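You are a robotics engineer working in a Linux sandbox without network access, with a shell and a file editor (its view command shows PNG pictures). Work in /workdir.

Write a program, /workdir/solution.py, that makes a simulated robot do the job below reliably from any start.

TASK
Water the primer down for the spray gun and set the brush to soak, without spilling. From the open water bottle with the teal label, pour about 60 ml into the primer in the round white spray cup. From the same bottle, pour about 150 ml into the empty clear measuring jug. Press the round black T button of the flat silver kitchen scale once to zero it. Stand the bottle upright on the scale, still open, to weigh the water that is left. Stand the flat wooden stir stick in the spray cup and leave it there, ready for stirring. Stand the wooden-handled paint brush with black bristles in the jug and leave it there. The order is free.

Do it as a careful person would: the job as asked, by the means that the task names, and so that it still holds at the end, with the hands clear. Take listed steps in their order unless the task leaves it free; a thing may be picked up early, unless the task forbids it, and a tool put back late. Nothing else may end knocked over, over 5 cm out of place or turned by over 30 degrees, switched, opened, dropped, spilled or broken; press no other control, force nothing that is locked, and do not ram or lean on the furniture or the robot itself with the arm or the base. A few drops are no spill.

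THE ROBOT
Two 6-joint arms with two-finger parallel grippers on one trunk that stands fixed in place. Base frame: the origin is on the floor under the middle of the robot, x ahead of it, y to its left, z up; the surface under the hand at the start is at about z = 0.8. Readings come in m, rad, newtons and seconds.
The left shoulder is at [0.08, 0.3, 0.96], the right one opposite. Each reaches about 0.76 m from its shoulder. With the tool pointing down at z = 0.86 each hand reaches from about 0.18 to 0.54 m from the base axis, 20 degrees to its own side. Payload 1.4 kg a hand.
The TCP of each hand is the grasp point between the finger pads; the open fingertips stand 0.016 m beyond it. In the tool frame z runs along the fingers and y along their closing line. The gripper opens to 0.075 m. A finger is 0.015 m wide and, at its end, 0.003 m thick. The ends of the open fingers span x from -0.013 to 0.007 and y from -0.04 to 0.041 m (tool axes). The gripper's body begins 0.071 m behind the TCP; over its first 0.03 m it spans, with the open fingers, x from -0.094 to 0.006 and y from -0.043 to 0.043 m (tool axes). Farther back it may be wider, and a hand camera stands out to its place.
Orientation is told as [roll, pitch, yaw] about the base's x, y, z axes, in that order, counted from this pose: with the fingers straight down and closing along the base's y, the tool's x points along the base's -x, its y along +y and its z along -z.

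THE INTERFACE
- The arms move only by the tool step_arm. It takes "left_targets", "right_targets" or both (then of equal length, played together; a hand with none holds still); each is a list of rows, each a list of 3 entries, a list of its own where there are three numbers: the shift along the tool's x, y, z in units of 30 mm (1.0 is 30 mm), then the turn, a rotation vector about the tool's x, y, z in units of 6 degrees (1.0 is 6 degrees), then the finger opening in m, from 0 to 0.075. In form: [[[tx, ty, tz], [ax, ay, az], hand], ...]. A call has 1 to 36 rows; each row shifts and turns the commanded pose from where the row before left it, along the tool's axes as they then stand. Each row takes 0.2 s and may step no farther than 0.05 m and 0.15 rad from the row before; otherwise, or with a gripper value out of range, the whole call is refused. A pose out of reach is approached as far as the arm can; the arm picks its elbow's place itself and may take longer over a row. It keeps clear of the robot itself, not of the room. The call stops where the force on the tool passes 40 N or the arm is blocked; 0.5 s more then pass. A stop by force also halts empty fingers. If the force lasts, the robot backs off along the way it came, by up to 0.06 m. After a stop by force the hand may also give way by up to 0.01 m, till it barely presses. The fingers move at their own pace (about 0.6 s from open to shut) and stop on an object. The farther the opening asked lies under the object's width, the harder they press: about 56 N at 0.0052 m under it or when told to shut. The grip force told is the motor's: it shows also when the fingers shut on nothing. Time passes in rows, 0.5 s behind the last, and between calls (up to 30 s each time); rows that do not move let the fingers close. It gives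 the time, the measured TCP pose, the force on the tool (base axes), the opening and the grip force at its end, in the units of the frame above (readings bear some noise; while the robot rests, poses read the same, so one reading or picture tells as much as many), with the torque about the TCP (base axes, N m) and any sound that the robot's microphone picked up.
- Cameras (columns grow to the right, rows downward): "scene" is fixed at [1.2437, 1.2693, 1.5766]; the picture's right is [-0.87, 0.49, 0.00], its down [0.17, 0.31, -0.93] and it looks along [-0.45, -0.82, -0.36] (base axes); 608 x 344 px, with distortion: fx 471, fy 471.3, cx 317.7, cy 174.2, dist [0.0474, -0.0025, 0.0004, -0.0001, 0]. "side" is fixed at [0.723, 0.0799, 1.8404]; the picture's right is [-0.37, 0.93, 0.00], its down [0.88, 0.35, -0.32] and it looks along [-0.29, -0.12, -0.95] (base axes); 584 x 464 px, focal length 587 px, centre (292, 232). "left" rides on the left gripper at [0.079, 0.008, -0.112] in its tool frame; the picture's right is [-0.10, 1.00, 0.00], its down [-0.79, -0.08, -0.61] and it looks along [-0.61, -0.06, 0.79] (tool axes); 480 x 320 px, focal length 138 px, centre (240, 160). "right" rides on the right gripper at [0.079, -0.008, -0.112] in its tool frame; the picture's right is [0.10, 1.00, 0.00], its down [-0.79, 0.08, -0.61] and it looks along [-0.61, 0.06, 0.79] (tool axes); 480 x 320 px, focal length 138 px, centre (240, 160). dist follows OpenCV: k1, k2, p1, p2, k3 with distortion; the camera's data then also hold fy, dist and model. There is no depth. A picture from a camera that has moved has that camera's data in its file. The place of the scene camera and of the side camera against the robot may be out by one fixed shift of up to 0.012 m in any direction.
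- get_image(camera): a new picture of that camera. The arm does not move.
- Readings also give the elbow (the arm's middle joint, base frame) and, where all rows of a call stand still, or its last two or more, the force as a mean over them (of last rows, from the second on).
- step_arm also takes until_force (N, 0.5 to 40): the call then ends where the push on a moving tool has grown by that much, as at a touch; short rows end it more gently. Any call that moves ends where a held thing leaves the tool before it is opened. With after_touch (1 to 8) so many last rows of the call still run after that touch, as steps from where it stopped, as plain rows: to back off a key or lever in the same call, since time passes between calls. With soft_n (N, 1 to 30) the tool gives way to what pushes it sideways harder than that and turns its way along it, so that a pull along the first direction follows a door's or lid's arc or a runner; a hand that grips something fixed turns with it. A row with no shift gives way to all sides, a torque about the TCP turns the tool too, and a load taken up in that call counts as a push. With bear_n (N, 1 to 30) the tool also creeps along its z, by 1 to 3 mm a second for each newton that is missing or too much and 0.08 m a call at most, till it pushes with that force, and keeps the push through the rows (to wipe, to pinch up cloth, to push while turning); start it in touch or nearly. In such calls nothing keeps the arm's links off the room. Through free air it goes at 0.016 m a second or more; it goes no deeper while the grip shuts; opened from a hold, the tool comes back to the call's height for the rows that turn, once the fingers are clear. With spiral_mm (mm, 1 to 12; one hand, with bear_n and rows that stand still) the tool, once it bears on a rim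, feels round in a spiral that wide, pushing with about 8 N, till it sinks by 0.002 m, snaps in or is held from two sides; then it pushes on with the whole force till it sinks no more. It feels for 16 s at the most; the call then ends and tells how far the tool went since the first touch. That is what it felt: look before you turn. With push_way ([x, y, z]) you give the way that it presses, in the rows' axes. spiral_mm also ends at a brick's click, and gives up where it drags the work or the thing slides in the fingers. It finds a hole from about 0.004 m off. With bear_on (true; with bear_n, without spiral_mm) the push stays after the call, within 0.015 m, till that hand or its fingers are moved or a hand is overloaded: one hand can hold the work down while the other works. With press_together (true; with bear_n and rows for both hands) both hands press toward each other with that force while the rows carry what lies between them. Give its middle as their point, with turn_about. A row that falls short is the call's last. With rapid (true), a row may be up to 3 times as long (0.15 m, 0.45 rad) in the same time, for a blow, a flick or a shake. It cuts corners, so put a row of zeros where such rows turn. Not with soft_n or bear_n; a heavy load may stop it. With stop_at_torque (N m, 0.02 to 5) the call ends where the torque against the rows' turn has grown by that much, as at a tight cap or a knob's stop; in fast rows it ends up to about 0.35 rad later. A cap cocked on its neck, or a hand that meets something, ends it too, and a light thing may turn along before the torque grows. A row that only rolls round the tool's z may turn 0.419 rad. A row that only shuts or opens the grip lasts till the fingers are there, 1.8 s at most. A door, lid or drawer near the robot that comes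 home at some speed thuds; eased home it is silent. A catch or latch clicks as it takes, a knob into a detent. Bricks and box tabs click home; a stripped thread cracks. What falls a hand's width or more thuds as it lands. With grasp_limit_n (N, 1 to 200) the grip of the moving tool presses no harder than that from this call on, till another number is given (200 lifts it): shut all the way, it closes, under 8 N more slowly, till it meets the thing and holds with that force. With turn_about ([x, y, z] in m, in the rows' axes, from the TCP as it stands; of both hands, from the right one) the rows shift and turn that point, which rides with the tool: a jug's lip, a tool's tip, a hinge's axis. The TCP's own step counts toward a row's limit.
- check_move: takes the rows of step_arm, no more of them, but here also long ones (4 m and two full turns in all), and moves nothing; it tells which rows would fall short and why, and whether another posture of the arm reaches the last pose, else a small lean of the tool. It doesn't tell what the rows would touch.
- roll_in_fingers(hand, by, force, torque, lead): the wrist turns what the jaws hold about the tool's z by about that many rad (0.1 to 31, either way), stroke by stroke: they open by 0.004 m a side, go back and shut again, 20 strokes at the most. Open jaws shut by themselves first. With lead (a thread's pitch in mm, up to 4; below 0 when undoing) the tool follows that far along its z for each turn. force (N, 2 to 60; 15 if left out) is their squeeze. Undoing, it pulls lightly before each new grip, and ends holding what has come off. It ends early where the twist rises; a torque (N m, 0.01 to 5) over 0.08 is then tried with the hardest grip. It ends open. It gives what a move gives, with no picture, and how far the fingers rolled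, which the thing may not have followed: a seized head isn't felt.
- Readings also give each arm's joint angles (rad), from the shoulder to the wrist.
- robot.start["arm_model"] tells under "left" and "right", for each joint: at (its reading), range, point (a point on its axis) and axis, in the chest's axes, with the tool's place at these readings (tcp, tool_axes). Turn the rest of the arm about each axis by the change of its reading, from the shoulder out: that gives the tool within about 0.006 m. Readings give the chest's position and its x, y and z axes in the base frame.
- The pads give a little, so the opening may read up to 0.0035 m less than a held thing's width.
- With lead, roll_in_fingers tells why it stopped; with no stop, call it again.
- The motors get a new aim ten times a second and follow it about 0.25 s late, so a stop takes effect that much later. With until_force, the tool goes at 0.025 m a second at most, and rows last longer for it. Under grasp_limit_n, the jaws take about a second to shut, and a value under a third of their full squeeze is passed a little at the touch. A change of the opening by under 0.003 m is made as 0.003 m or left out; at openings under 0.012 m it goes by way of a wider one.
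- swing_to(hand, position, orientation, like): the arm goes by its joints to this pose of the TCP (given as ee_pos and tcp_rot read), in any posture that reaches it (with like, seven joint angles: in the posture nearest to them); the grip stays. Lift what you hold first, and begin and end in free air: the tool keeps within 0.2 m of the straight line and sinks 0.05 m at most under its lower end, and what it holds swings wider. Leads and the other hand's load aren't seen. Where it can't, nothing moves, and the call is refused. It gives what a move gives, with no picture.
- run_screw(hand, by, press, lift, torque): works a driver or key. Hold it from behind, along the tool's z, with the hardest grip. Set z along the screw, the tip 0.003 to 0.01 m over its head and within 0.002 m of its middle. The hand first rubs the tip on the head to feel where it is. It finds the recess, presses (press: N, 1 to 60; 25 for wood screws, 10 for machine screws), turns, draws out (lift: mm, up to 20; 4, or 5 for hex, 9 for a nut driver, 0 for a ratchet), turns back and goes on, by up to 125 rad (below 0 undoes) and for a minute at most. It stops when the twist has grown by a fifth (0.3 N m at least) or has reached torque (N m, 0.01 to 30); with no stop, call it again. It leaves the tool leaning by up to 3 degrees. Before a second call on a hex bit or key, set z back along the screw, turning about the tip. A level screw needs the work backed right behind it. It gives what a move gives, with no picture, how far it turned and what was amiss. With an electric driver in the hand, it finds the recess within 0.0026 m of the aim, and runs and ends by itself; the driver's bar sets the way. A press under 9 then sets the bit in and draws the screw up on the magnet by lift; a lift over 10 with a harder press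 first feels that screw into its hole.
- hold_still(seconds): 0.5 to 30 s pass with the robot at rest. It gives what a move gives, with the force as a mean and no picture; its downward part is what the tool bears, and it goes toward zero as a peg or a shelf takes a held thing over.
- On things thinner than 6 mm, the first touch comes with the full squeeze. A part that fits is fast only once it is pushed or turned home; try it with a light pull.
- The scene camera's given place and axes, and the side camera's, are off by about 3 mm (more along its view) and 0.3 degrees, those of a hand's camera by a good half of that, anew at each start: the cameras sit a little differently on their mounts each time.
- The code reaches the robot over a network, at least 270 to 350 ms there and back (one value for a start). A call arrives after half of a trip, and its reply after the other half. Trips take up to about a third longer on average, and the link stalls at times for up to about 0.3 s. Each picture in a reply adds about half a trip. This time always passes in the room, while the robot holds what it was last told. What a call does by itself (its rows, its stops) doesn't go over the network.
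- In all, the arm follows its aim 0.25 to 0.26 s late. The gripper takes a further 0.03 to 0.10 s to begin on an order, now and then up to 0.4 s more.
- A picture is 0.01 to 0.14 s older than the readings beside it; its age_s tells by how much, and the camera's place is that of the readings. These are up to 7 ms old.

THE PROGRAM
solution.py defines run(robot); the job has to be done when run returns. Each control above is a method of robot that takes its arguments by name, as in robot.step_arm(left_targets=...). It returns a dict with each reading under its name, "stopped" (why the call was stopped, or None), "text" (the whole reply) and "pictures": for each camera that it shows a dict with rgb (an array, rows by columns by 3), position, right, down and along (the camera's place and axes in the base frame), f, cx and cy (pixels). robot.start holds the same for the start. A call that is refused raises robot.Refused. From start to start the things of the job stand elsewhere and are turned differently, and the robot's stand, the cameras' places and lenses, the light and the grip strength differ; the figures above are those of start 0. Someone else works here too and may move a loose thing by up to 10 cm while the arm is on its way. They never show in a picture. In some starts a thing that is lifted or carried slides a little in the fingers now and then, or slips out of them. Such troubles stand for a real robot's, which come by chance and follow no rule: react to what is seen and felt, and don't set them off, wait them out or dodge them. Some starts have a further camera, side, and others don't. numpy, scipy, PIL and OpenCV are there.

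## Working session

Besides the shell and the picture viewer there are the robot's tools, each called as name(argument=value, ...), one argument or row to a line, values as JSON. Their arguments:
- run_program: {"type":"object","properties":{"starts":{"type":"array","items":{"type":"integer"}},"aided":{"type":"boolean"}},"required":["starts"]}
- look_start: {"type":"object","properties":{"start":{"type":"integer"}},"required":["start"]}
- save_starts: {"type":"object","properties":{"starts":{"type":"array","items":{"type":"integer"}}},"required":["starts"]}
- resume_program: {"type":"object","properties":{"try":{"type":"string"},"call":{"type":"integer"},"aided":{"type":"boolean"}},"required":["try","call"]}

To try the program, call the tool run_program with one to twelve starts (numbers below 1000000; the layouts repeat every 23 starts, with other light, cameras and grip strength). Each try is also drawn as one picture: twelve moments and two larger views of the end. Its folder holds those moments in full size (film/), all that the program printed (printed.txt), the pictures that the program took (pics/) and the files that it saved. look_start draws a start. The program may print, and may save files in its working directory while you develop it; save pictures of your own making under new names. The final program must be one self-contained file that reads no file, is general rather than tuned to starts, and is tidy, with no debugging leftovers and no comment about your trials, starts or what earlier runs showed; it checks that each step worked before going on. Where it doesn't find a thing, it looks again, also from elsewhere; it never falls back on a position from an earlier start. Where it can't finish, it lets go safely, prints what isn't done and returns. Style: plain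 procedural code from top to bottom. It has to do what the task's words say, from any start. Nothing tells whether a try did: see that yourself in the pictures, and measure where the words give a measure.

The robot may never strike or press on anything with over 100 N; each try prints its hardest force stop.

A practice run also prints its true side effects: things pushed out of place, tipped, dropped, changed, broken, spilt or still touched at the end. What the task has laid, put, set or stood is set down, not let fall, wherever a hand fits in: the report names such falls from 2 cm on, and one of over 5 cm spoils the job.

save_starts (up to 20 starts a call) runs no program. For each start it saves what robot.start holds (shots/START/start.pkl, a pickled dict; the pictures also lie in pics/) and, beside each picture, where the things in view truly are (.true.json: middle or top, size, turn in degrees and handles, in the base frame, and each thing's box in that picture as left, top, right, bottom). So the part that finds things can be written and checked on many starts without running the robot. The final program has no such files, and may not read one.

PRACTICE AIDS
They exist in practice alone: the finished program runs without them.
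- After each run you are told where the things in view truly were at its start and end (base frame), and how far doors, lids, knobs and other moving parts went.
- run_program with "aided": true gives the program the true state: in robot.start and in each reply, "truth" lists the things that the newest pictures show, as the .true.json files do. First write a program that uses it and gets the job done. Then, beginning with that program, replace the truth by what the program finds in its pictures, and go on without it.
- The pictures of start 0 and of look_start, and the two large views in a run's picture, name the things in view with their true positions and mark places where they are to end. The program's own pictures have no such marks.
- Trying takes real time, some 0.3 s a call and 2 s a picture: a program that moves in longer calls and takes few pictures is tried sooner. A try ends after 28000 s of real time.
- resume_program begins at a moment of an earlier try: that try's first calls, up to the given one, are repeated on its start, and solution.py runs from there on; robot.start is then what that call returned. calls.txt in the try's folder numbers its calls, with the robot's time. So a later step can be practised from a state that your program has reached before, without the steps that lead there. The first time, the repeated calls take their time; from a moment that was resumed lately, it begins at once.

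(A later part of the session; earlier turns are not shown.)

```bash
cd /workdir && ls -la . dev src tools && cat src/a_head.py && cat src/c_see.py
```

```text
.:
total 60
drwxr-xr-x 10 agent agent  4096 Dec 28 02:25 .
drwxr-xr-x 22 root  root   4096 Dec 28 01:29 ..
-rw-r--r--  1 agent agent 15714 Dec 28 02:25 all.py
drwxr-xr-x  3 agent agent  4096 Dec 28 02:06 dev
drwxr-xr-x  2 agent agent  4096 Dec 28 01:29 pics
drwxr-xr-x 12 agent agent  4096 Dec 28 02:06 runs
drwxr-xr-x 82 agent agent  4096 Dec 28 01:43 shots
-rw-r--r--  1 agent agent  2914 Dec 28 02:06 solution.py
drwxr-xr-x  2 agent agent  4096 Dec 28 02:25 src
drwxr-xr-x  3 agent agent  4096 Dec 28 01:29 start0
drwxr-xr-x  2 agent agent  4096 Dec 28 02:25 tools
drwxr-xr-x  2 agent agent  4096 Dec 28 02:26 v

dev:
total 32
drwxr-xr-x  3 agent agent 4096 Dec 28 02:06 .
drwxr-xr-x 10 agent agent 4096 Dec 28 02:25 ..
drwxr-xr-x  2 agent agent 4096 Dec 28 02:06 __pycache__
-rw-r--r--  1 agent agent  874 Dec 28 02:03 cam.py
-rw-r--r--  1 agent agent 3060 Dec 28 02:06 ctl.py
-rw-r--r--  1 agent agent 5071 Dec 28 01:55 kin.py
-rw-r--r--  1 agent agent 3548 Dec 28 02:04 reg.py

src:
total 28
drwxr-xr-x  2 agent agent  4096 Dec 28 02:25 .
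drwxr-xr-x 10 agent agent  4096 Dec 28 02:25 ..
-rw-r--r--  1 agent agent  2128 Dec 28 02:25 a_head.py
-rw-r--r--  1 agent agent 13586 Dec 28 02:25 c_see.py

tools:
total 56
drwxr-xr-x  2 agent agent 4096 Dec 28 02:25 .
drwxr-xr-x 10 agent agent 4096 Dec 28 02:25 ..
-rw-r--r--  1 agent agent 1662 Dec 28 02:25 env.py
-rw-r--r--  1 agent agent  657 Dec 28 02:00 lp.py
-rw-r--r--  1 agent agent  810 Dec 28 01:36 mont.py
-rw-r--r--  1 agent agent  687 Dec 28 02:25 p1.py
-rw-r--r--  1 agent agent  566 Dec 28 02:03 qerr.py
-rw-r--r--  1 agent agent 1272 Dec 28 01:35 summ.py
-rw-r--r--  1 agent agent  822 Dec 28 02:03 t1.py
-rw-r--r--  1 agent agent  594 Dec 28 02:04 t2.py
-rw-r--r--  1 agent agent  616 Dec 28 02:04 t3.py
-rw-r--r--  1 agent agent 1044 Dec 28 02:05 t4.py
-rw-r--r--  1 agent agent 1349 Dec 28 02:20 t5.py
-rw-r--r--  1 agent agent 1857 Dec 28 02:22 t6.py
"""Water the primer down, fill the jug, weigh the bottle, stand the stick and the brush.

The things are found by fitting their known outlines to the pictures. The kitchen scale
measures the pours: the bottle is weighed before and after each one, and topped up from below.
Poses are 4 x 4 matrices in the base frame; a thing's own frame has its origin under its middle.
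"""
import cv2
import numpy as np
from PIL import Image, ImageDraw, ImageFont
from scipy.ndimage import gaussian_filter1d
from scipy.spatial.transform import Rotation

TABLE = 0.8
HANDS = ("left", "right")
DEG = np.pi / 180
S = {}  # what is known of the robot and the room during one run


class Trouble(Exception):
    """A step could not be done."""


# ---------------------------------------------------------------- poses

def stack(*parts):
    return np.stack(np.broadcast_arrays(*parts), -1).astype(float)


def shift(x=0.0, y=0.0, z=0.0):
    offset = stack(x, y, z)
    T = np.tile(np.eye(4), offset.shape[:-1] + (1, 1))
    T[..., :3, 3] = offset
    return T


def turn(x=0.0, y=0.0, z=0.0):
    vector = stack(x, y, z)
    T = np.tile(np.eye(4), vector.shape[:-1] + (1, 1))
    T[..., :3, :3] = Rotation.from_rotvec(vector.reshape(-1, 3)).as_matrix().reshape(vector.shape + (3,))
    return T


def twist(d):
    """The pose for three shifts and a rotation vector."""
    d = np.moveaxis(np.asarray(d, float), -1, 0)
    return shift(*d[:3]) @ turn(*d[3:])


def untwist(T):
    return np.r_[T[:3, 3], Rotation.from_matrix(T[:3, :3]).as_rotvec()]


inv = np.linalg.inv


def norm(v):
    return np.linalg.norm(v, axis=-1)


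def carry(T, points):
    """Points given in the frame T, in the frame that T is given in."""
    return np.asarray(points) @ np.swapaxes(T[..., :3, :3], -1, -2) + T[..., None, :3, 3]


def heading(T):
    return np.arctan2(T[1, 0], T[0, 0])


def aim(yaw, pitch):
    """The tool pointing towards yaw, pitch below the horizon, with its camera underneath."""
    return turn(z=yaw) @ turn(y=np.pi / 2 + np.asarray(pitch))


def between(A, B, parts):
    return A @ twist(np.multiply.outer(parts, untwist(inv(A) @ B)))


# ---------------------------------------------------------------- the things' shapes

# Round things as (height, radius), flat ones as (place along the length, half width).
PROFILE = {
    "bottle": np.array([[0, .025], [.008, .030], [.04, .0305], [.058, .028], [.076, .0305], [.125, .031],
                        [.14, .030], [.155, .0265], [.17, .019], [.181, .0135], [.199, .0135]]),
    "cup": np.array([[0, .048], [.006, .058], [.016, .0635], [.032, .0655], [.055, .0635], [.075, .058],
                     [.092, .050], [.105, .040], [.11, .038], [.119, .038]]),
    "jug": np.array([[0, .047], [.004, .049], [.145, .059]]),
    "stick": np.array([[-.1525, .014], [-.125, .014], [-.09, .0105], [-.055, .014], [.017, .014], [.1525, .014]]),
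    "brush": np.array([[-.11, .005], [-.1, .0125], [-.08, .015], [-.06, .013], [-.035, .0095], [-.02, .012],
                       [0, .02], [.014, .0245], [.052, .0255], [.11, .0255]]),
}
ROUND = ("bottle", "cup", "jug")
THICK = {"stick": .0035, "brush": .016, "scale": .018}
LABEL = (.078, .124)
CUP_MOUTH = .031
DISPLAY, BUTTON, PAN = (0, -.086, .018), (.055, -.086, .020), (0, .018, .018)


def edge(points, look, side=(0, 0, 1), gap=.006):
    """Probes along a line: place, direction, inward direction, and how the inside differs.

    look weighs (brighter, warmer, greener, any contrast); the inside is on the left, seen from side.
    """
    points = np.asarray(points, float)
    run = np.r_[0, np.cumsum(norm(np.diff(points, axis=0)))]
    knots = np.linspace(0, run[-1], max(2, round(run[-1] / gap)) + 1)
    ends = stack(*(np.interp(knots, run, axis) for axis in points.T))
    way = np.diff(ends, axis=0)
    inward = np.cross(side, way)
    return np.c_[(ends[1:] + ends[:-1]) / 2, way, inward, np.tile(look, (len(way), 1))]


def ring(radius, z, look, x=0, y=0, arc=(0, 2 * np.pi), gap=.005):
    a = np.linspace(*arc, 60)
    return edge(stack(x + radius * np.cos(a), y + radius * np.sin(a), z), look, gap=gap)


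def box(x, y, half_x, half_y, z, look, gap=.006):
    corners = np.array([[-1, -1], [1, -1], [1, 1], [-1, 1], [-1, -1]]) * (half_x, half_y) + (x, y)
    return np.vstack([edge(stack(*corners[i:i + 2].T, z), look, gap=gap) for i in range(4)])


def flanks(profile, z, look):
    """Both long sides of a stretch of a flat thing."""
    x, half = profile.T
    return np.vstack([edge(stack(x, -half, z), look), edge(stack(x, half, z)[::-1], look)])


def silhouette(profile, eye, low, high, look):
    """The outline of a round thing between two heights, seen from eye in its own frame."""
    z = np.arange(low + .002, high, .004)
    below, radius, above = (np.interp(z + dz, *profile.T) for dz in (-.002, 0, .002))
    slope = (above - below) / .004
    cosine = (radius + slope * (eye[2] - z)) / (np.hypot(*eye[:2]) + 1e-9)
    z, radius, slope, cosine = (v[abs(cosine) < .98] for v in (z, radius, slope, cosine))
    probes = []
    for side in (-1, 1):
        a = np.arctan2(eye[1], eye[0]) + side * np.arccos(cosine)
        place = stack(radius * np.cos(a), radius * np.sin(a), z)
        inward = stack(-np.cos(a), -np.sin(a), slope)
        way = np.cross(inward, place - eye)
        size = .004 / np.sqrt(1 - cosine ** 2) / norm(way)
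        probes.append(np.c_[place, way * size[:, None], inward * .004, np.tile(look, (len(z), 1))])
    return np.vstack(probes)


def outline(name, eye=None):
    """The edges of a thing; without an eye, the level ones that show from above."""
    profile = PROFILE.get(name)
    if name == "stick":
        z, white = THICK[name], (.7, -.3, 0, 0)
        parts = [flanks(profile[:5], z, (.4, 0, 0, .6)), flanks(profile[4:], z, white),
                 edge([(.1525, -.014, z), (.1525, .014, z)], (1.4, -.6, 0, 0), gap=.004),
                 edge([(.017, .014, z), (.017, -.014, z)], (0, -1.5, 0, 0), gap=.004),
                 edge([(-.1525, .014, z), (-.1525, -.014, z)], (.8, 0, 0, 1.2), gap=.004)]
    elif name == "brush":
        z = .011
        parts = [flanks(profile[:8], z, (0, .2, 0, .8)), flanks(profile[7:9], z, (0, -.3, 0, .7)),
                 flanks(profile[8:], z, (-1, 0, 0, 0)),
                 edge([(.11, -.025, z), (.11, .025, z)], (-1, 0, 0, 0)),
                 edge([(.052, .025, z), (.052, -.025, z)], (-1, 0, 0, 0)),
                 edge([(.014, .024, z), (.014, -.024, z)], (0, -1.5, 0, 0))]
    elif name == "scale":
        z = THICK[name]
        sides = box(0, 0, .085, .11, z, (0, 0, 0, .6), gap=.01)
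        parts = [sides[(abs(sides[:, 0]) < .07) | (abs(sides[:, 1]) < .095)],
                 box(*DISPLAY[:2], .03, .012, z, (0, 0, 1, 0)),
                 ring(.009, z + .001, (-1.5, 0, 0, 0), *BUTTON[:2], gap=.004)]
    elif name == "cup":
        white = (.5, -.3, 0, .2)
        parts = [ring(CUP_MOUTH, .119, (-.6, 0, 0, .4))]
        if eye is None:
            parts.append(ring(.0655, .035, white))
        else:
            far = np.arctan2(eye[1], eye[0]) + np.pi
            parts += [silhouette(profile, eye, 0, .119, white), ring(.038, .119, white, arc=(far - 1.4, far + 1.4)),
                      ring(.061, .01, white, arc=(far + 2.2, far + 4.1))]
    elif name == "jug":
        parts = [ring(.059, .145, (-.4, 0, 0, .6)), ring(.046, .003, (.3, 0, 0, .4))]
        if eye is not None:
            parts.append(silhouette(profile, eye, .004, .145, (-.2, 0, 0, .8)))
    else:
        teal, clear = (0, -1.3, .4, .3), (-.2, -.3, 0, .5)
        if eye is None:
            parts = [ring(.031, z, (-.4, -.6, 0, 0)) for z in (.06, .124)] + [ring(.0135, .19, (0, 0, 0, .5))]
        else:
            near = np.arctan2(eye[1], eye[0])
            parts = [silhouette(profile, eye, *LABEL, teal), silhouette(profile, eye, .004, LABEL[0], clear),
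                     silhouette(profile, eye, LABEL[1], .199, clear), ring(.0135, .199, (0, 0, 0, .7), gap=.004),
                     ring(.028, .003, clear, arc=(near - 1.4, near + 1.4))]
            for z, way in zip(LABEL, (1, -1)):
                band = ring(.031, z, teal, arc=(near - 1.2, near + 1.2))
                band[:, 6:9] = (0, 0, .004 * way)
                parts.append(band)
    return np.vstack(parts)


# ---------------------------------------------------------------- pictures

def blur(image, sigma):
    return cv2.GaussianBlur(image, (0, 0), sigma)


def pixels(view, points, T=None):
    """Where points show in a picture; those behind the camera land far outside it."""
    T = view["T"] if T is None else T
    x, y, z = np.moveaxis((points - T[:3, 3]) @ T[:3, :3], -1, 0)
    x, y = x / np.maximum(z, 1e-4), y / np.maximum(z, 1e-4)
    if "dist" in view:
        k1, k2, p1, p2, k3 = view["dist"]
        r2 = np.minimum(x * x + y * y, 2)
        k = 1 + r2 * (k1 + r2 * (k2 + r2 * k3))
        x, y = x * k + 2 * p1 * x * y + p2 * (r2 + 2 * x * x), y * k + p1 * (r2 + 2 * y * y) + 2 * p2 * x * y
    uv = stack(view["f"] * x + view["cx"] - .5, view.get("fy", view["f"]) * y + view["cy"] - .5)
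    return np.clip(uv, -9999, 9999)


def sample(image, uv):
    """The image's values at the pixels uv (rows by columns by 2), zero outside it."""
    return cv2.remap(image, np.ascontiguousarray(uv, np.float32), None, cv2.INTER_LINEAR)


def in_picture(view, uv):
    rows, columns = view["rgb"].shape[:2]
    return (uv[..., 0] > 1) & (uv[..., 0] < columns - 2) & (uv[..., 1] > 1) & (uv[..., 1] < rows - 2)


def contrasts(rgb, sigma=.9):
    """Locally normalised gradients: of brightness, warmth and greenness, and one without sign."""
    r, g, b = np.moveaxis(blur(np.log(rgb.astype(np.float32) + 10), sigma), -1, 0)
    fields, unsigned = [], 0
    for channel, weight in (((r + g + b) / 3, .8), (r - b, .5), (g - (r + b) / 2, 0)):
        gy, gx = np.gradient(channel)
        power = gx * gx + gy * gy
        size = np.sqrt(.6 * power + blur(power, 3) + 2 * np.median(power[power > 0]))
        gx, gy = gx / size, gy / size
        fields += [gx, gy]
        unsigned = unsigned + weight * np.stack([gx * gx - gy * gy, 2 * gx * gy])
    return np.dstack(fields + list(unsigned))


def wanted(normal, look):
    """The weights of the contrast fields for edges with these inward normals and looks."""
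    x, y = normal[..., 0], normal[..., 1]
    return np.repeat(look, 2, -1) * stack(x, y, x, y, x, y, x * x - y * y, 2 * x * y)


def hidden(view, points):
    """Which points lie behind a part of the robot."""
    centre, radius = view["robot"][:, :3] - view["T"][:3, 3], view["robot"][:, 3]
    rays = points - view["T"][:3, 3]
    along = rays @ centre.T / norm(rays)[:, None]
    across = norm(centre) ** 2 - along ** 2
    return ((across < (radius + .002) ** 2) & (along > .03) & (along < norm(rays)[:, None])).any(1)


REACH, GRAIN = 30, .5  # how far and how finely, in pixels, an edge is sought across its line


def edge_scores(view, probes, T, frame):
    """For each visible probe: its score across the edge, its weight, and its motion with frame."""
    if "contrasts" not in view:
        view["contrasts"] = contrasts(view["rgb"])
    place, ahead, inside = (carry(T, probes[:, :3] + d) for d in (0, probes[:, 3:6], probes[:, 6:9]))
    uv = pixels(view, place)
    way = pixels(view, ahead) - uv
    normal = way[:, ::-1] * (1, -1) / (norm(way)[:, None] + 1e-9)
    normal *= np.sign(((pixels(view, inside) - uv) * normal).sum(1))[:, None]
    weight = np.minimum(norm(way) / 4, 1) * (in_picture(view, uv) & ~hidden(view, place))
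    nudged = pixels(view, carry(frame @ twist(1e-4 * np.eye(6)) @ inv(frame), place))
    motion = ((nudged - uv) * normal).sum(-1).T / 1e-4
    across = uv[:, None] + np.arange(-REACH, REACH + GRAIN, GRAIN)[:, None] * normal[:, None]
    fields = np.dstack([sample(view["contrasts"][..., i:i + 4].copy(), across) for i in (0, 4)])
    score = (fields * wanted(normal, probes[:, None, 9:][:, 0])[:, None]).sum(-1) * weight[:, None]
    seen = weight > 0
    return score[seen], (weight * abs(probes[:, 9:]).sum(1))[seen], motion[seen]


def fit(views, name, guess, spread, frame=None):
    """Move a thing from its guessed pose till its edges lie on those in the views.

    spread is how far the guess may be off, as shifts and turns of frame (the thing's own by default).
    Gives the pose, how well the edges match (up to about 1), and how much of them was in view.
    """
    frame = guess if frame is None else frame
    spread, rng = np.asarray(spread, float), np.random.default_rng(0)
    best, width = np.zeros(6), np.eye(6)
    for _ in range(3):
        moved = frame @ twist(best * spread)
        T = moved @ inv(frame) @ guess
        parts = [edge_scores(v, outline(name, (inv(T) @ v["T"])[:3, 3]), T, moved) for v in views]
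        score, weight, motion = (np.concatenate(p) for p in zip(*parts))
        if weight.sum() < 3:
            return guess, 0.0, 0.0
        motion, origin, index = motion * spread / GRAIN, best, np.arange(len(score))
        for _ in range(4):
            tries = np.vstack([best, rng.multivariate_normal(best, width, 1500)])
            offsets = (tries - origin) @ motion.T
            smooth = gaussian_filter1d(score, max(.5, .15 * np.median(offsets.std(0))), axis=1)
            column = np.clip(offsets + REACH / GRAIN, 0, score.shape[1] - 1.001)
            low, part = column.astype(int), column % 1
            match = (smooth[index, low] * (1 - part) + smooth[index, low + 1] * part).sum(1)
            order = np.argsort((tries ** 2).sum(1) / 2 - match)
            best = tries[order[:5]].mean(0)
            away = tries[order[:60]] - best
            width = away.T @ away / len(away) + 1e-5 * np.eye(6)
    return frame @ twist(best * spread) @ inv(frame) @ guess, match[order[0]] / weight.sum(), weight.sum()


CELL = .002
BENCH = stack(*np.meshgrid(np.arange(.16, 1.04, CELL), np.arange(-.66, .7, CELL)), TABLE)


def candidates(view, name, count):
    """The likeliest poses of a thing anywhere on the bench, from one picture."""
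    probes, margin, maps = outline(name), 80, {}
    levels = {}
    for z in np.unique(probes[:, 2].round(2)):
        uv = pixels(view, BENCH + (0, 0, z))
        seen = cv2.erode(in_picture(view, uv).astype(np.uint8), np.ones((7, 7)))
        fields = contrasts(sample(view["rgb"], uv), 1.2) * seen[..., None]
        levels[z] = np.pad(fields, ((margin, margin), (margin, margin), (0, 0)))
    yaws = np.zeros(1) if name in ROUND else np.arange(0, 360, 2.5) * DEG
    rows, columns = BENCH.shape[:2]
    total = np.zeros((len(yaws),) + BENCH[::2, ::2].shape[:2], np.float32)
    for k, yaw in enumerate(yaws):
        cells = (carry(turn(z=yaw), probes[:, :3]) / CELL).round().astype(int) + margin
        ways = ((np.arctan2(probes[:, 7], probes[:, 6]) + yaw) / (20 * DEG)).round() % 18
        for probe, (column, row, _), way in zip(probes, cells, ways):
            key = (probe[2].round(2), way, *probe[9:])
            if key not in maps:
                normal = np.array([np.cos(way * 20 * DEG), np.sin(way * 20 * DEG)])
                maps[key] = levels[key[0]] @ wanted(normal, probe[9:]).astype(np.float32)
            total[k] += maps[key][row:row + rows:2, column:column + columns:2]
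    best, poses = total.max(0), []
    for _ in range(count):
        row, column = np.unravel_index(best.argmax(), best.shape)
        poses.append(shift(*BENCH[2 * row, 2 * column]) @ turn(z=yaws[total[:, row, column].argmax()]))
        best[max(row - 4, 0):row + 5, max(column - 4, 0):column + 5] = -1e9
    return poses


def on_bench(name, size):
    """The spread of a thing that lies or stands level."""
    return (size, size, 0, 0, 0, 0 if name in ROUND else 6 * size)
```

```bash
cd /workdir && cat dev/kin.py dev/ctl.py dev/reg.py dev/cam.py
```

```text
import numpy as np, pickle, json, cv2
from scipy.spatial.transform import Rotation as Rot
DOWN=np.diag([-1.,1.,-1.])
def rv(v): return Rot.from_rotvec(v).as_matrix()
def lg(R): return Rot.from_matrix(R).as_rotvec()
def pose(p,R):
    T=np.eye(4);T[:3,:3]=R;T[:3,3]=p;return T
def read_pose(r,h): return pose(r[h+'_ee_pos'],Rot.from_euler('xyz',r[h+'_tcp_rot']).as_matrix()@DOWN)
def rpy(R): return Rot.from_matrix(R@DOWN).as_euler('xyz')
def Rz(a): return rv([0,0,a])
def Ry(a): return rv([0,a,0])
def Rx(a): return rv([a,0,0])
def aim(yaw,pitch,roll=0):
    "tool z: heading yaw, pitch below horizon"
    return Rz(yaw)@Ry(pitch-np.pi/2)@DOWN@Rz(roll)
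BASE={'left':np.array([.06,.3,.96]),'right':np.array([.06,-.3,.96])}
L1,L2,L3,R0,EOFF=.264,.2522,.0738,.02,.2402
WT=np.array([-.0427,0,-.167])
LO=np.array([-2.5,-1.536,.24,-1.536,-1.536,-2.059]);HI=np.array([2.5,2.059,3.054,1.536,1.536,2.059])
def ik(h,T):
    T=np.asarray(T);R=T[...,:3,:3];W=T[...,:3,3]+R@WT-BASE[h]
    a=np.arctan2(W[...,1],W[...,0]);c,s=np.cos(a),np.sin(a)
    loc=lambda v:(c*v[...,0]+s*v[...,1],-s*v[...,0]+c*v[...,1],v[...,2])
    zx,zy,zz=loc(R[...,:,2]);phi=np.arctan2(zx,zz)%(2*np.pi);side=np.arcsin(np.clip(zy,-1,1))
    phi=np.where(phi>5.2,phi-2*np.pi,phi)
    xx,_,xz=loc(R[...,:,0]);yx,_,yz=loc(R[...,:,1])
    roll=np.arctan2(-(yx*np.cos(phi)-yz*np.sin(phi)),xx*np.cos(phi)-xz*np.sin(phi))
    r=np.hypot(W[...,0],W[...,1])-R0-L3*np.sin(phi);z=W[...,2]-L3*np.cos(phi)
    ce=(r*r+z*z-L1*L1-L2*L2)/(2*L1*L2)
    e=np.where(ce>1,-np.sqrt(2*np.abs(ce-1)),np.arccos(np.clip(ce,-1,1)));e0=np.maximum(e,0)
    q2=np.arctan2(r,z)-np.arctan2(L2*np.sin(e0),L1+L2*np.cos(e0));q3=e+EOFF
    return np.stack([a,q2,q3,phi-q2-e0-EOFF,side,roll],-1)
def fk(h,q):
    a,q2,q3,q4,side,roll=q;phi=q2+q3+q4;e=q2+q3-EOFF
    W=BASE[h]+Rz(a)@np.array([R0+L1*np.sin(q2)+L2*np.sin(e)+L3*np.sin(phi),0,L1*np.cos(q2)+L2*np.cos(e)+L3*np.cos(phi)])
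    R=Rz(a)@Ry(phi)@Rx(-side)@Rz(roll)
    return pose(W-R@WT,R)
def margin(q): return np.minimum(q-LO,HI-q).min(-1)
def interp(A,B,s): return pose(A[:3,3]+s*(B[:3,3]-A[:3,3]),A[:3,:3]@rv(s*lg(A[:3,:3].T@B[:3,:3])))
def ease(n): 
    s=np.arange(1,n+1)/n; return s*s*(3-2*s)
def line(A,B,v=.03,w=.09):
    n=max(2,int(np.ceil(1.5*max(np.linalg.norm(B[:3,3]-A[:3,3])/v,np.linalg.norm(lg(A[:3,:3].T@B[:3,:3]))/w))))
    return [interp(A,B,s) for s in ease(n)]
def jline(h,A,B,v=.04,w=.12):
    qa,qb=ik(h,A),ik(h,B);n=2
    assert margin(qb)>-.01,qb
    for _ in range(20):
        P=[A]+[fk(h,qa+s*(qb-qa)) for s in ease(n)];P[-1]=B
        m=max(max(np.linalg.norm(b[:3,3]-a[:3,3])/v,np.linalg.norm(lg(a[:3,:3].T@b[:3,:3]))/w) for a,b in zip(P,P[1:]))
        if m<=1: return P[1:]
        n=max(n+1,int(n*m))
class Rig:
    def __init__(s,robot):
        s.r=robot;s.last=robot.start;s.cmd={h:read_pose(robot.start,h) for h in BASE};s.grip={h:robot.start[h+'_opening'] for h in BASE};s.log=[];s.truth={}
        s.note(robot.start,'start')
    def note(s,r,tag):
        if 'left_ee_pos' in r: s.last=r
        for t in r.get('truth',[]): s.truth[t['name']]=t
        d=dict(r);d['tag']=tag;d['cmd']=dict(s.cmd);d['read']={k:v for k,v in s.last.items() if k not in('pictures','truth')};s.log.append(d)
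        extra=[l for l in r['text'].split('\n') if not l.startswith(('t:','left_','right_','chest','left joints allow','right joints allow','taken'))]
        if extra: print('   !',extra)
        return r
    def now(s,h): return read_pose(s.last,h)
    def go(s,h,P,grip=None,**kw):
        if grip is not None: s.grip[h]=grip
        for i in range(0,len(P),36):
            rows=[];A=s.cmd[h]
            for B in P[i:i+36]:
                D=np.linalg.inv(A)@B;rows.append([(D[:3,3]/.03).tolist(),(np.degrees(lg(D[:3,:3]))/6).tolist(),min(.075,s.grip[h])]);A=B
            r=s.r.step_arm(**{h+'_targets':rows},**kw);s.cmd[h]=A;s.note(r,'go')
            if r['stopped'] or 'out of reach' in r['text']:
                s.cmd[h]=s.now(h);break
        return r
    def lin(s,h,B,v=.03,w=.09,**kw): return s.go(h,line(s.cmd[h],B,v,w),**kw)
    def jnt(s,h,B,**kw): return s.go(h,jline(h,s.cmd[h],B),**kw)
    def hand(s,h,g,**kw): return s.go(h,[s.cmd[h]],grip=g,**kw)
    def pics(s,tag,*cams):
        return [s.note(s.r.get_image(camera=c),tag)['pictures'][c] for c in cams]
    def err(s,h,tag=''):
        N=s.now(h);C=s.cmd[h]
        print(tag,'t',s.last['t'],'read-cmd mm',((N[:3,3]-C[:3,3])*1e3).round(1),'deg',np.degrees(lg(N[:3,:3]@C[:3,:3].T)).round(1),'F',s.last[h+'_contact_force'],'op',s.last[h+'_opening'],s.last[h+'_gripper_force'])
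    def save(s): pickle.dump(s.log,open('log.pkl','wb'))
def shift(T,d):
    T=T.copy();T[:3,3]+=d;return T
def along(T,d): return shift(T,T[:3,:3]@np.array(d,float))
if __name__=='__main__':
    for r in pickle.load(open('/workdir/runs/003_start0/log.pkl','rb')):
        if 'left_ee_pos' in r:
            for h in BASE:
                T=read_pose(r,h);q=ik(h,T);print(q.round(3),r[h+'_joint angles'],np.abs(fk(h,q)-T).max().round(6))
    T=pose([.5,.1,1],aim(.3,.4,.5));print(fk('left',ik('left',T))-T)
from reg import *
KP=np.array([80,78,85,10,10,10.]);FR=np.array([4,13,10,12,6,5])*1e-3
def jac(h,q,pt):
    f=lambda q:(fk(h,q)@np.r_[pt,1])[:3];p=f(q);return np.array([(f(q+1e-4*e)-p)/1e-4 for e in np.eye(6)]).T
class Ctl(Rig):
    def __init__(s,robot):
        super().__init__(robot);s.q={h:ik(h,s.cmd[h]) for h in BASE};s.fs={h:np.zeros(6) for h in BASE};s.load={h:0. for h in BASE};s.com={h:np.zeros(3) for h in BASE};s.E={h:np.eye(4) for h in BASE};s.bias={h:np.zeros(6) for h in BASE}
        s.out=open('out.txt','w')
    def say(s,*a): print(*a,file=s.out,flush=True)
    def note(s,r,tag):
        if 'left_ee_pos' in r: s.last=r
        for t in r.get('truth',[]): s.truth[t['name']]=t
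        d=dict(r);d['tag']=tag;d['cmd']=dict(s.cmd);d['read']={k:v for k,v in s.last.items() if k not in('pictures','truth')}
        for k in('q','fs','load','com','bias'): d[k]=dict(getattr(s,k,{}))
        s.log.append(d)
        extra=[l for l in r['text'].split('\n') if not l.startswith(('t:','left_','right_','chest','left joints allow','right joints allow','taken'))]
        if extra and hasattr(s,'out'): s.say('   !',extra)
        return r
    def want(s,h): return fk(h,s.q[h])@s.E[h]
    def true(s,h): return s.now(h)@s.E[h]
    def qof(s,h,T): return ik(h,T@np.linalg.inv(s.E[h]))
    def run(s,h,Q,grip=None,load=None,**kw):
        P=[];l0=s.load[h];A=s.cmd[h]
        for i,q in enumerate(Q):
            assert margin(q)>-.02,q
            if load is not None: s.load[h]=l0+(load-l0)*(i+1)/len(Q)
            s.fs[h]=np.clip(s.fs[h]+np.clip((q-s.q[h])/.003,-.7,.7),-1,1);s.q[h]=q
            c=q+s.fs[h]*FR+jac(h,q,s.com[h])[2]*s.load[h]/KP+s.bias[h];B=fk(h,np.clip(c,LO+.003,HI-.003))
            n=int(max(np.linalg.norm(B[:3,3]-A[:3,3])/.048,np.linalg.norm(lg(A[:3,:3].T@B[:3,:3]))/.145))+1
            P+=[interp(A,B,(k+1)/n) for k in range(n)];A=B
        return s.go(h,P,grip,**kw)
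    def path(s,h,P,**kw): return s.run(h,[s.qof(h,T) for T in P],**kw)
    def lin(s,h,B,v=.025,w=.08,**kw): return s.path(h,line(s.want(h),B,v,w),**kw)
    def jnt(s,h,B,v=.03,w=.1,**kw): return s.run(h,[ik(h,T) for T in jline(h,fk(h,s.q[h]),B@np.linalg.inv(s.E[h]),v,w)],**kw)
    def hand(s,h,g,**kw): return s.go(h,[s.cmd[h]],grip=g,**kw)
    def bear(s,h,load,n=6): return s.run(h,[s.q[h]]*n,load=load)
    def sync(s,h):
        T=s.cmd[h];s.note(s.r.swing_to(hand=h,position=T[:3,3].tolist(),orientation=rpy(T[:3,:3]).tolist(),like=s.last[h+'_joint angles']),'sync')
    def err(s,h,tag=''):
        N=s.true(h);C=s.want(h)
        s.say(tag,'t',s.last['t'],'mm',((N[:3,3]-C[:3,3])*1e3).round(1),'deg',np.degrees(lg(N[:3,:3]@C[:3,:3].T)).round(1),'dq',((ik(h,s.now(h))-s.q[h])*1e3).round().astype(int),'fs',s.fs[h].round(1),'op',s.last[h+'_opening'],s.last[h+'_gripper_force'])
    def calib(s):
        st=s.r.start;p=st['pictures']['side'];ref=flat(p,camT(p),False)
        for h in BASE:
            p=st['pictures'][h];N=read_pose(st,h);T,q,sd=locate(p,ref,N[:3,3]);D=T@np.linalg.inv(camT(p));s.E[h]=pose([0,0,0],N[:3,:3].T@D[:3,:3]@N[:3,:3])
from cam import *
TABLE=.8
def blur(a,s): return cv2.GaussianBlur(a,(0,0),s)
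def sample(img,uv,border=0):
    m=uv.astype(np.float32).reshape(-1,2);n=len(m);w=1024;m=np.concatenate([m,np.zeros((-n%w,2),np.float32)]).reshape(-1,w,2)
    o=cv2.remap(img,m,None,cv2.INTER_LINEAR,borderMode=cv2.BORDER_CONSTANT,borderValue=border)
    return o.reshape(-1,*img.shape[2:])[:n].reshape(uv.shape[:-1]+img.shape[2:])
X0,Y0,RES,NX,NY=.16,-.64,.002,440,680
def plane_grid(k=1):
    X,Y=np.meshgrid(X0+(np.arange(NX*k)-(k-1)/2)*RES/k,Y0+(np.arange(NY*k)-(k-1)/2)*RES/k,indexing='ij');return np.stack([X,Y,np.full_like(X,TABLE)],-1)
G1,G2=plane_grid(),plane_grid(2)
def flat(p,T,hand):
    uv=project(p,G2,T).astype(np.float32);g=p['rgb'].astype(np.float32).mean(2)
    ok=(g>.33*np.median(g))&(g<252)
    if hand:
        m=np.ones(g.shape,np.uint8);cv2.fillPoly(m,[np.array([[205,130],[280,130],[358,205],[330,260],[305,320],[175,320],[160,260],[125,205]])],0);ok&=m>0
    ok=cv2.erode(ok.astype(np.uint8),np.ones((3,3)),borderValue=0)
    a=cv2.resize(cv2.remap(np.log(g+8),uv,None,cv2.INTER_LINEAR),(NY,NX),interpolation=cv2.INTER_AREA)
    w=cv2.remap(ok,uv[::2,::2].copy(),None,cv2.INTER_NEAREST).astype(np.float32)
    d=G1-T[:3,3];z=d@T[:3,2];dist=np.linalg.norm(d,axis=2)
    foot=z*z/(p['f']*(T[2,3]-TABLE))*np.maximum(z/dist,.5)**-.5
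    w*=(z>.02)&(foot<.009)
    return a,w
def band(a,w,s):
    f=lambda x,s:blur(x*w,s)/(blur(w,s)+1e-4)
    b=f(a,s)-f(a,3*s);return np.clip(b/np.sqrt(f(b*b,5*s)+.006**2),-1.6,1.6)*w
def nudged(T,d,c):
    R=Rot.from_rotvec(d[...,3:]).as_matrix();return (R@(T[:3,3]-c))+c+d[...,:3],R@T[:3,:3]
def carry(T,d,c,X):
    "where plane point X shows in the flat picture made with T, if the camera truly is at T nudged by d"
    p,R=nudged(T,d,c);ray=(X-p[...,None,:])@(R@T[:3,:3].T)
    Y=T[:3,3]+ray*((TABLE-T[2,3])/np.minimum(ray[...,2:],-1e-3))
    return np.stack([(Y[...,1]-Y0)/RES,(Y[...,0]-X0)/RES],-1)
def locate(p,ref,c,T=None,wide=True,sp=.008,dbg=None):
    T=camT(p) if T is None else T;T0=T;ra,rw=ref;rng=np.random.default_rng(0)
    for s in ([3.,2.,1.2] if wide else [2.,1.2]):
        a,w=flat(p,T,True);A=band(a,w,s);B=band(ra,rw,s)
        ij=np.argwhere(w*rw>0)
        if len(ij)<1500: return T0,0,None
        pr=1/np.linalg.norm(G1[ij[:,0],ij[:,1]]-T[:3,3],axis=1)
        ij=ij[rng.choice(len(ij),min(len(ij)//2,8000),replace=False,p=pr/pr.sum())];X=G1[ij[:,0],ij[:,1]];b=B[ij[:,0],ij[:,1]];d=np.zeros(6)
        if s==3:
            D=np.concatenate([rng.normal(size=(3000,3))*.006,rng.normal(size=(3000,3))*.05],1)
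            sc=sample(A,carry(T,D,c,X[:700]))@b[:700];D=D[np.argsort(-sc)[:6]]
        else: D=[d]
        best=None
        for d in D:
            off=np.r_[T[:3,3]-T0[:3,3],lg(T[:3,:3]@T0[:3,:3].T)];off[:3]-=np.cross(off[3:],T0[:3,3]-c)
            P=np.diag(1/np.array([sp]*3+[.07]*3)**2)
            for it in range(10):
                E=np.r_[np.zeros((1,6)),np.diag([5e-4]*3+[2e-3]*3),-np.diag([5e-4]*3+[2e-3]*3)]
                V=sample(A,carry(T,d+E,c,X));r=V[0]-b;J=(V[1:7]-V[7:])/(2*np.diag(E[1:7]))[:,None]
                W=(V[0]!=0)/(1+(r/.7)**2)**2*.03/s**2*4
                H=(J*W)@J.T;d=d-np.linalg.solve(H+P,1.5*(J*W)@r+P@(d+off))
            q=V[0]@b/np.sqrt((V[0]@V[0])*(b@b)+1e-9)
            if best is None or q>best[0]: best=(q,d,H+P)
        T=pose(*nudged(T,best[1],c))
    if dbg is not None: dbg.append(np.clip(np.stack([band(*flat(p,T,True),1.2),B,B],-1)*70+128,0,255).astype(np.uint8))
    return T,best[0],np.sqrt(np.diag(np.linalg.inv(best[2])))
from kin import *
def camT(p): 
    R=np.stack([p['right'],p['down'],p['along']],1);U,_,V=np.linalg.svd(R);return pose(p['position'],U@V)
def project(p,X,T=None):
    T=camT(p) if T is None else T
    c=(np.asarray(X)-T[:3,3])@T[:3,:3];z=np.maximum(c[...,2],1e-4);x=c[...,0]/z;y=c[...,1]/z
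    if 'dist' in p:
        k1,k2,p1,p2,k3=p['dist'];r2=np.minimum(x*x+y*y,2);k=1+r2*(k1+r2*(k2+r2*k3))
        x,y=x*k+2*p1*x*y+p2*(r2+2*x*x),y*k+p1*(r2+2*y*y)+2*p2*x*y
    return np.stack([p['f']*x+p['cx']-.5,p.get('fy',p['f'])*y+p['cy']-.5],-1)
def ortho(p,x0,x1,y0,y1,z,res,T=None):
    X,Y=np.meshgrid(np.arange(x0,x1,res),np.arange(y0,y1,res),indexing='ij')
    uv=project(p,np.stack([X,Y,np.full_like(X,z)],-1),T).astype(np.float32)
    return cv2.remap(p['rgb'],uv[...,0],uv[...,1],cv2.INTER_CUBIC)
def start(s): return pickle.load(open(f'/workdir/shots/{s}/start.pkl','rb'))
```

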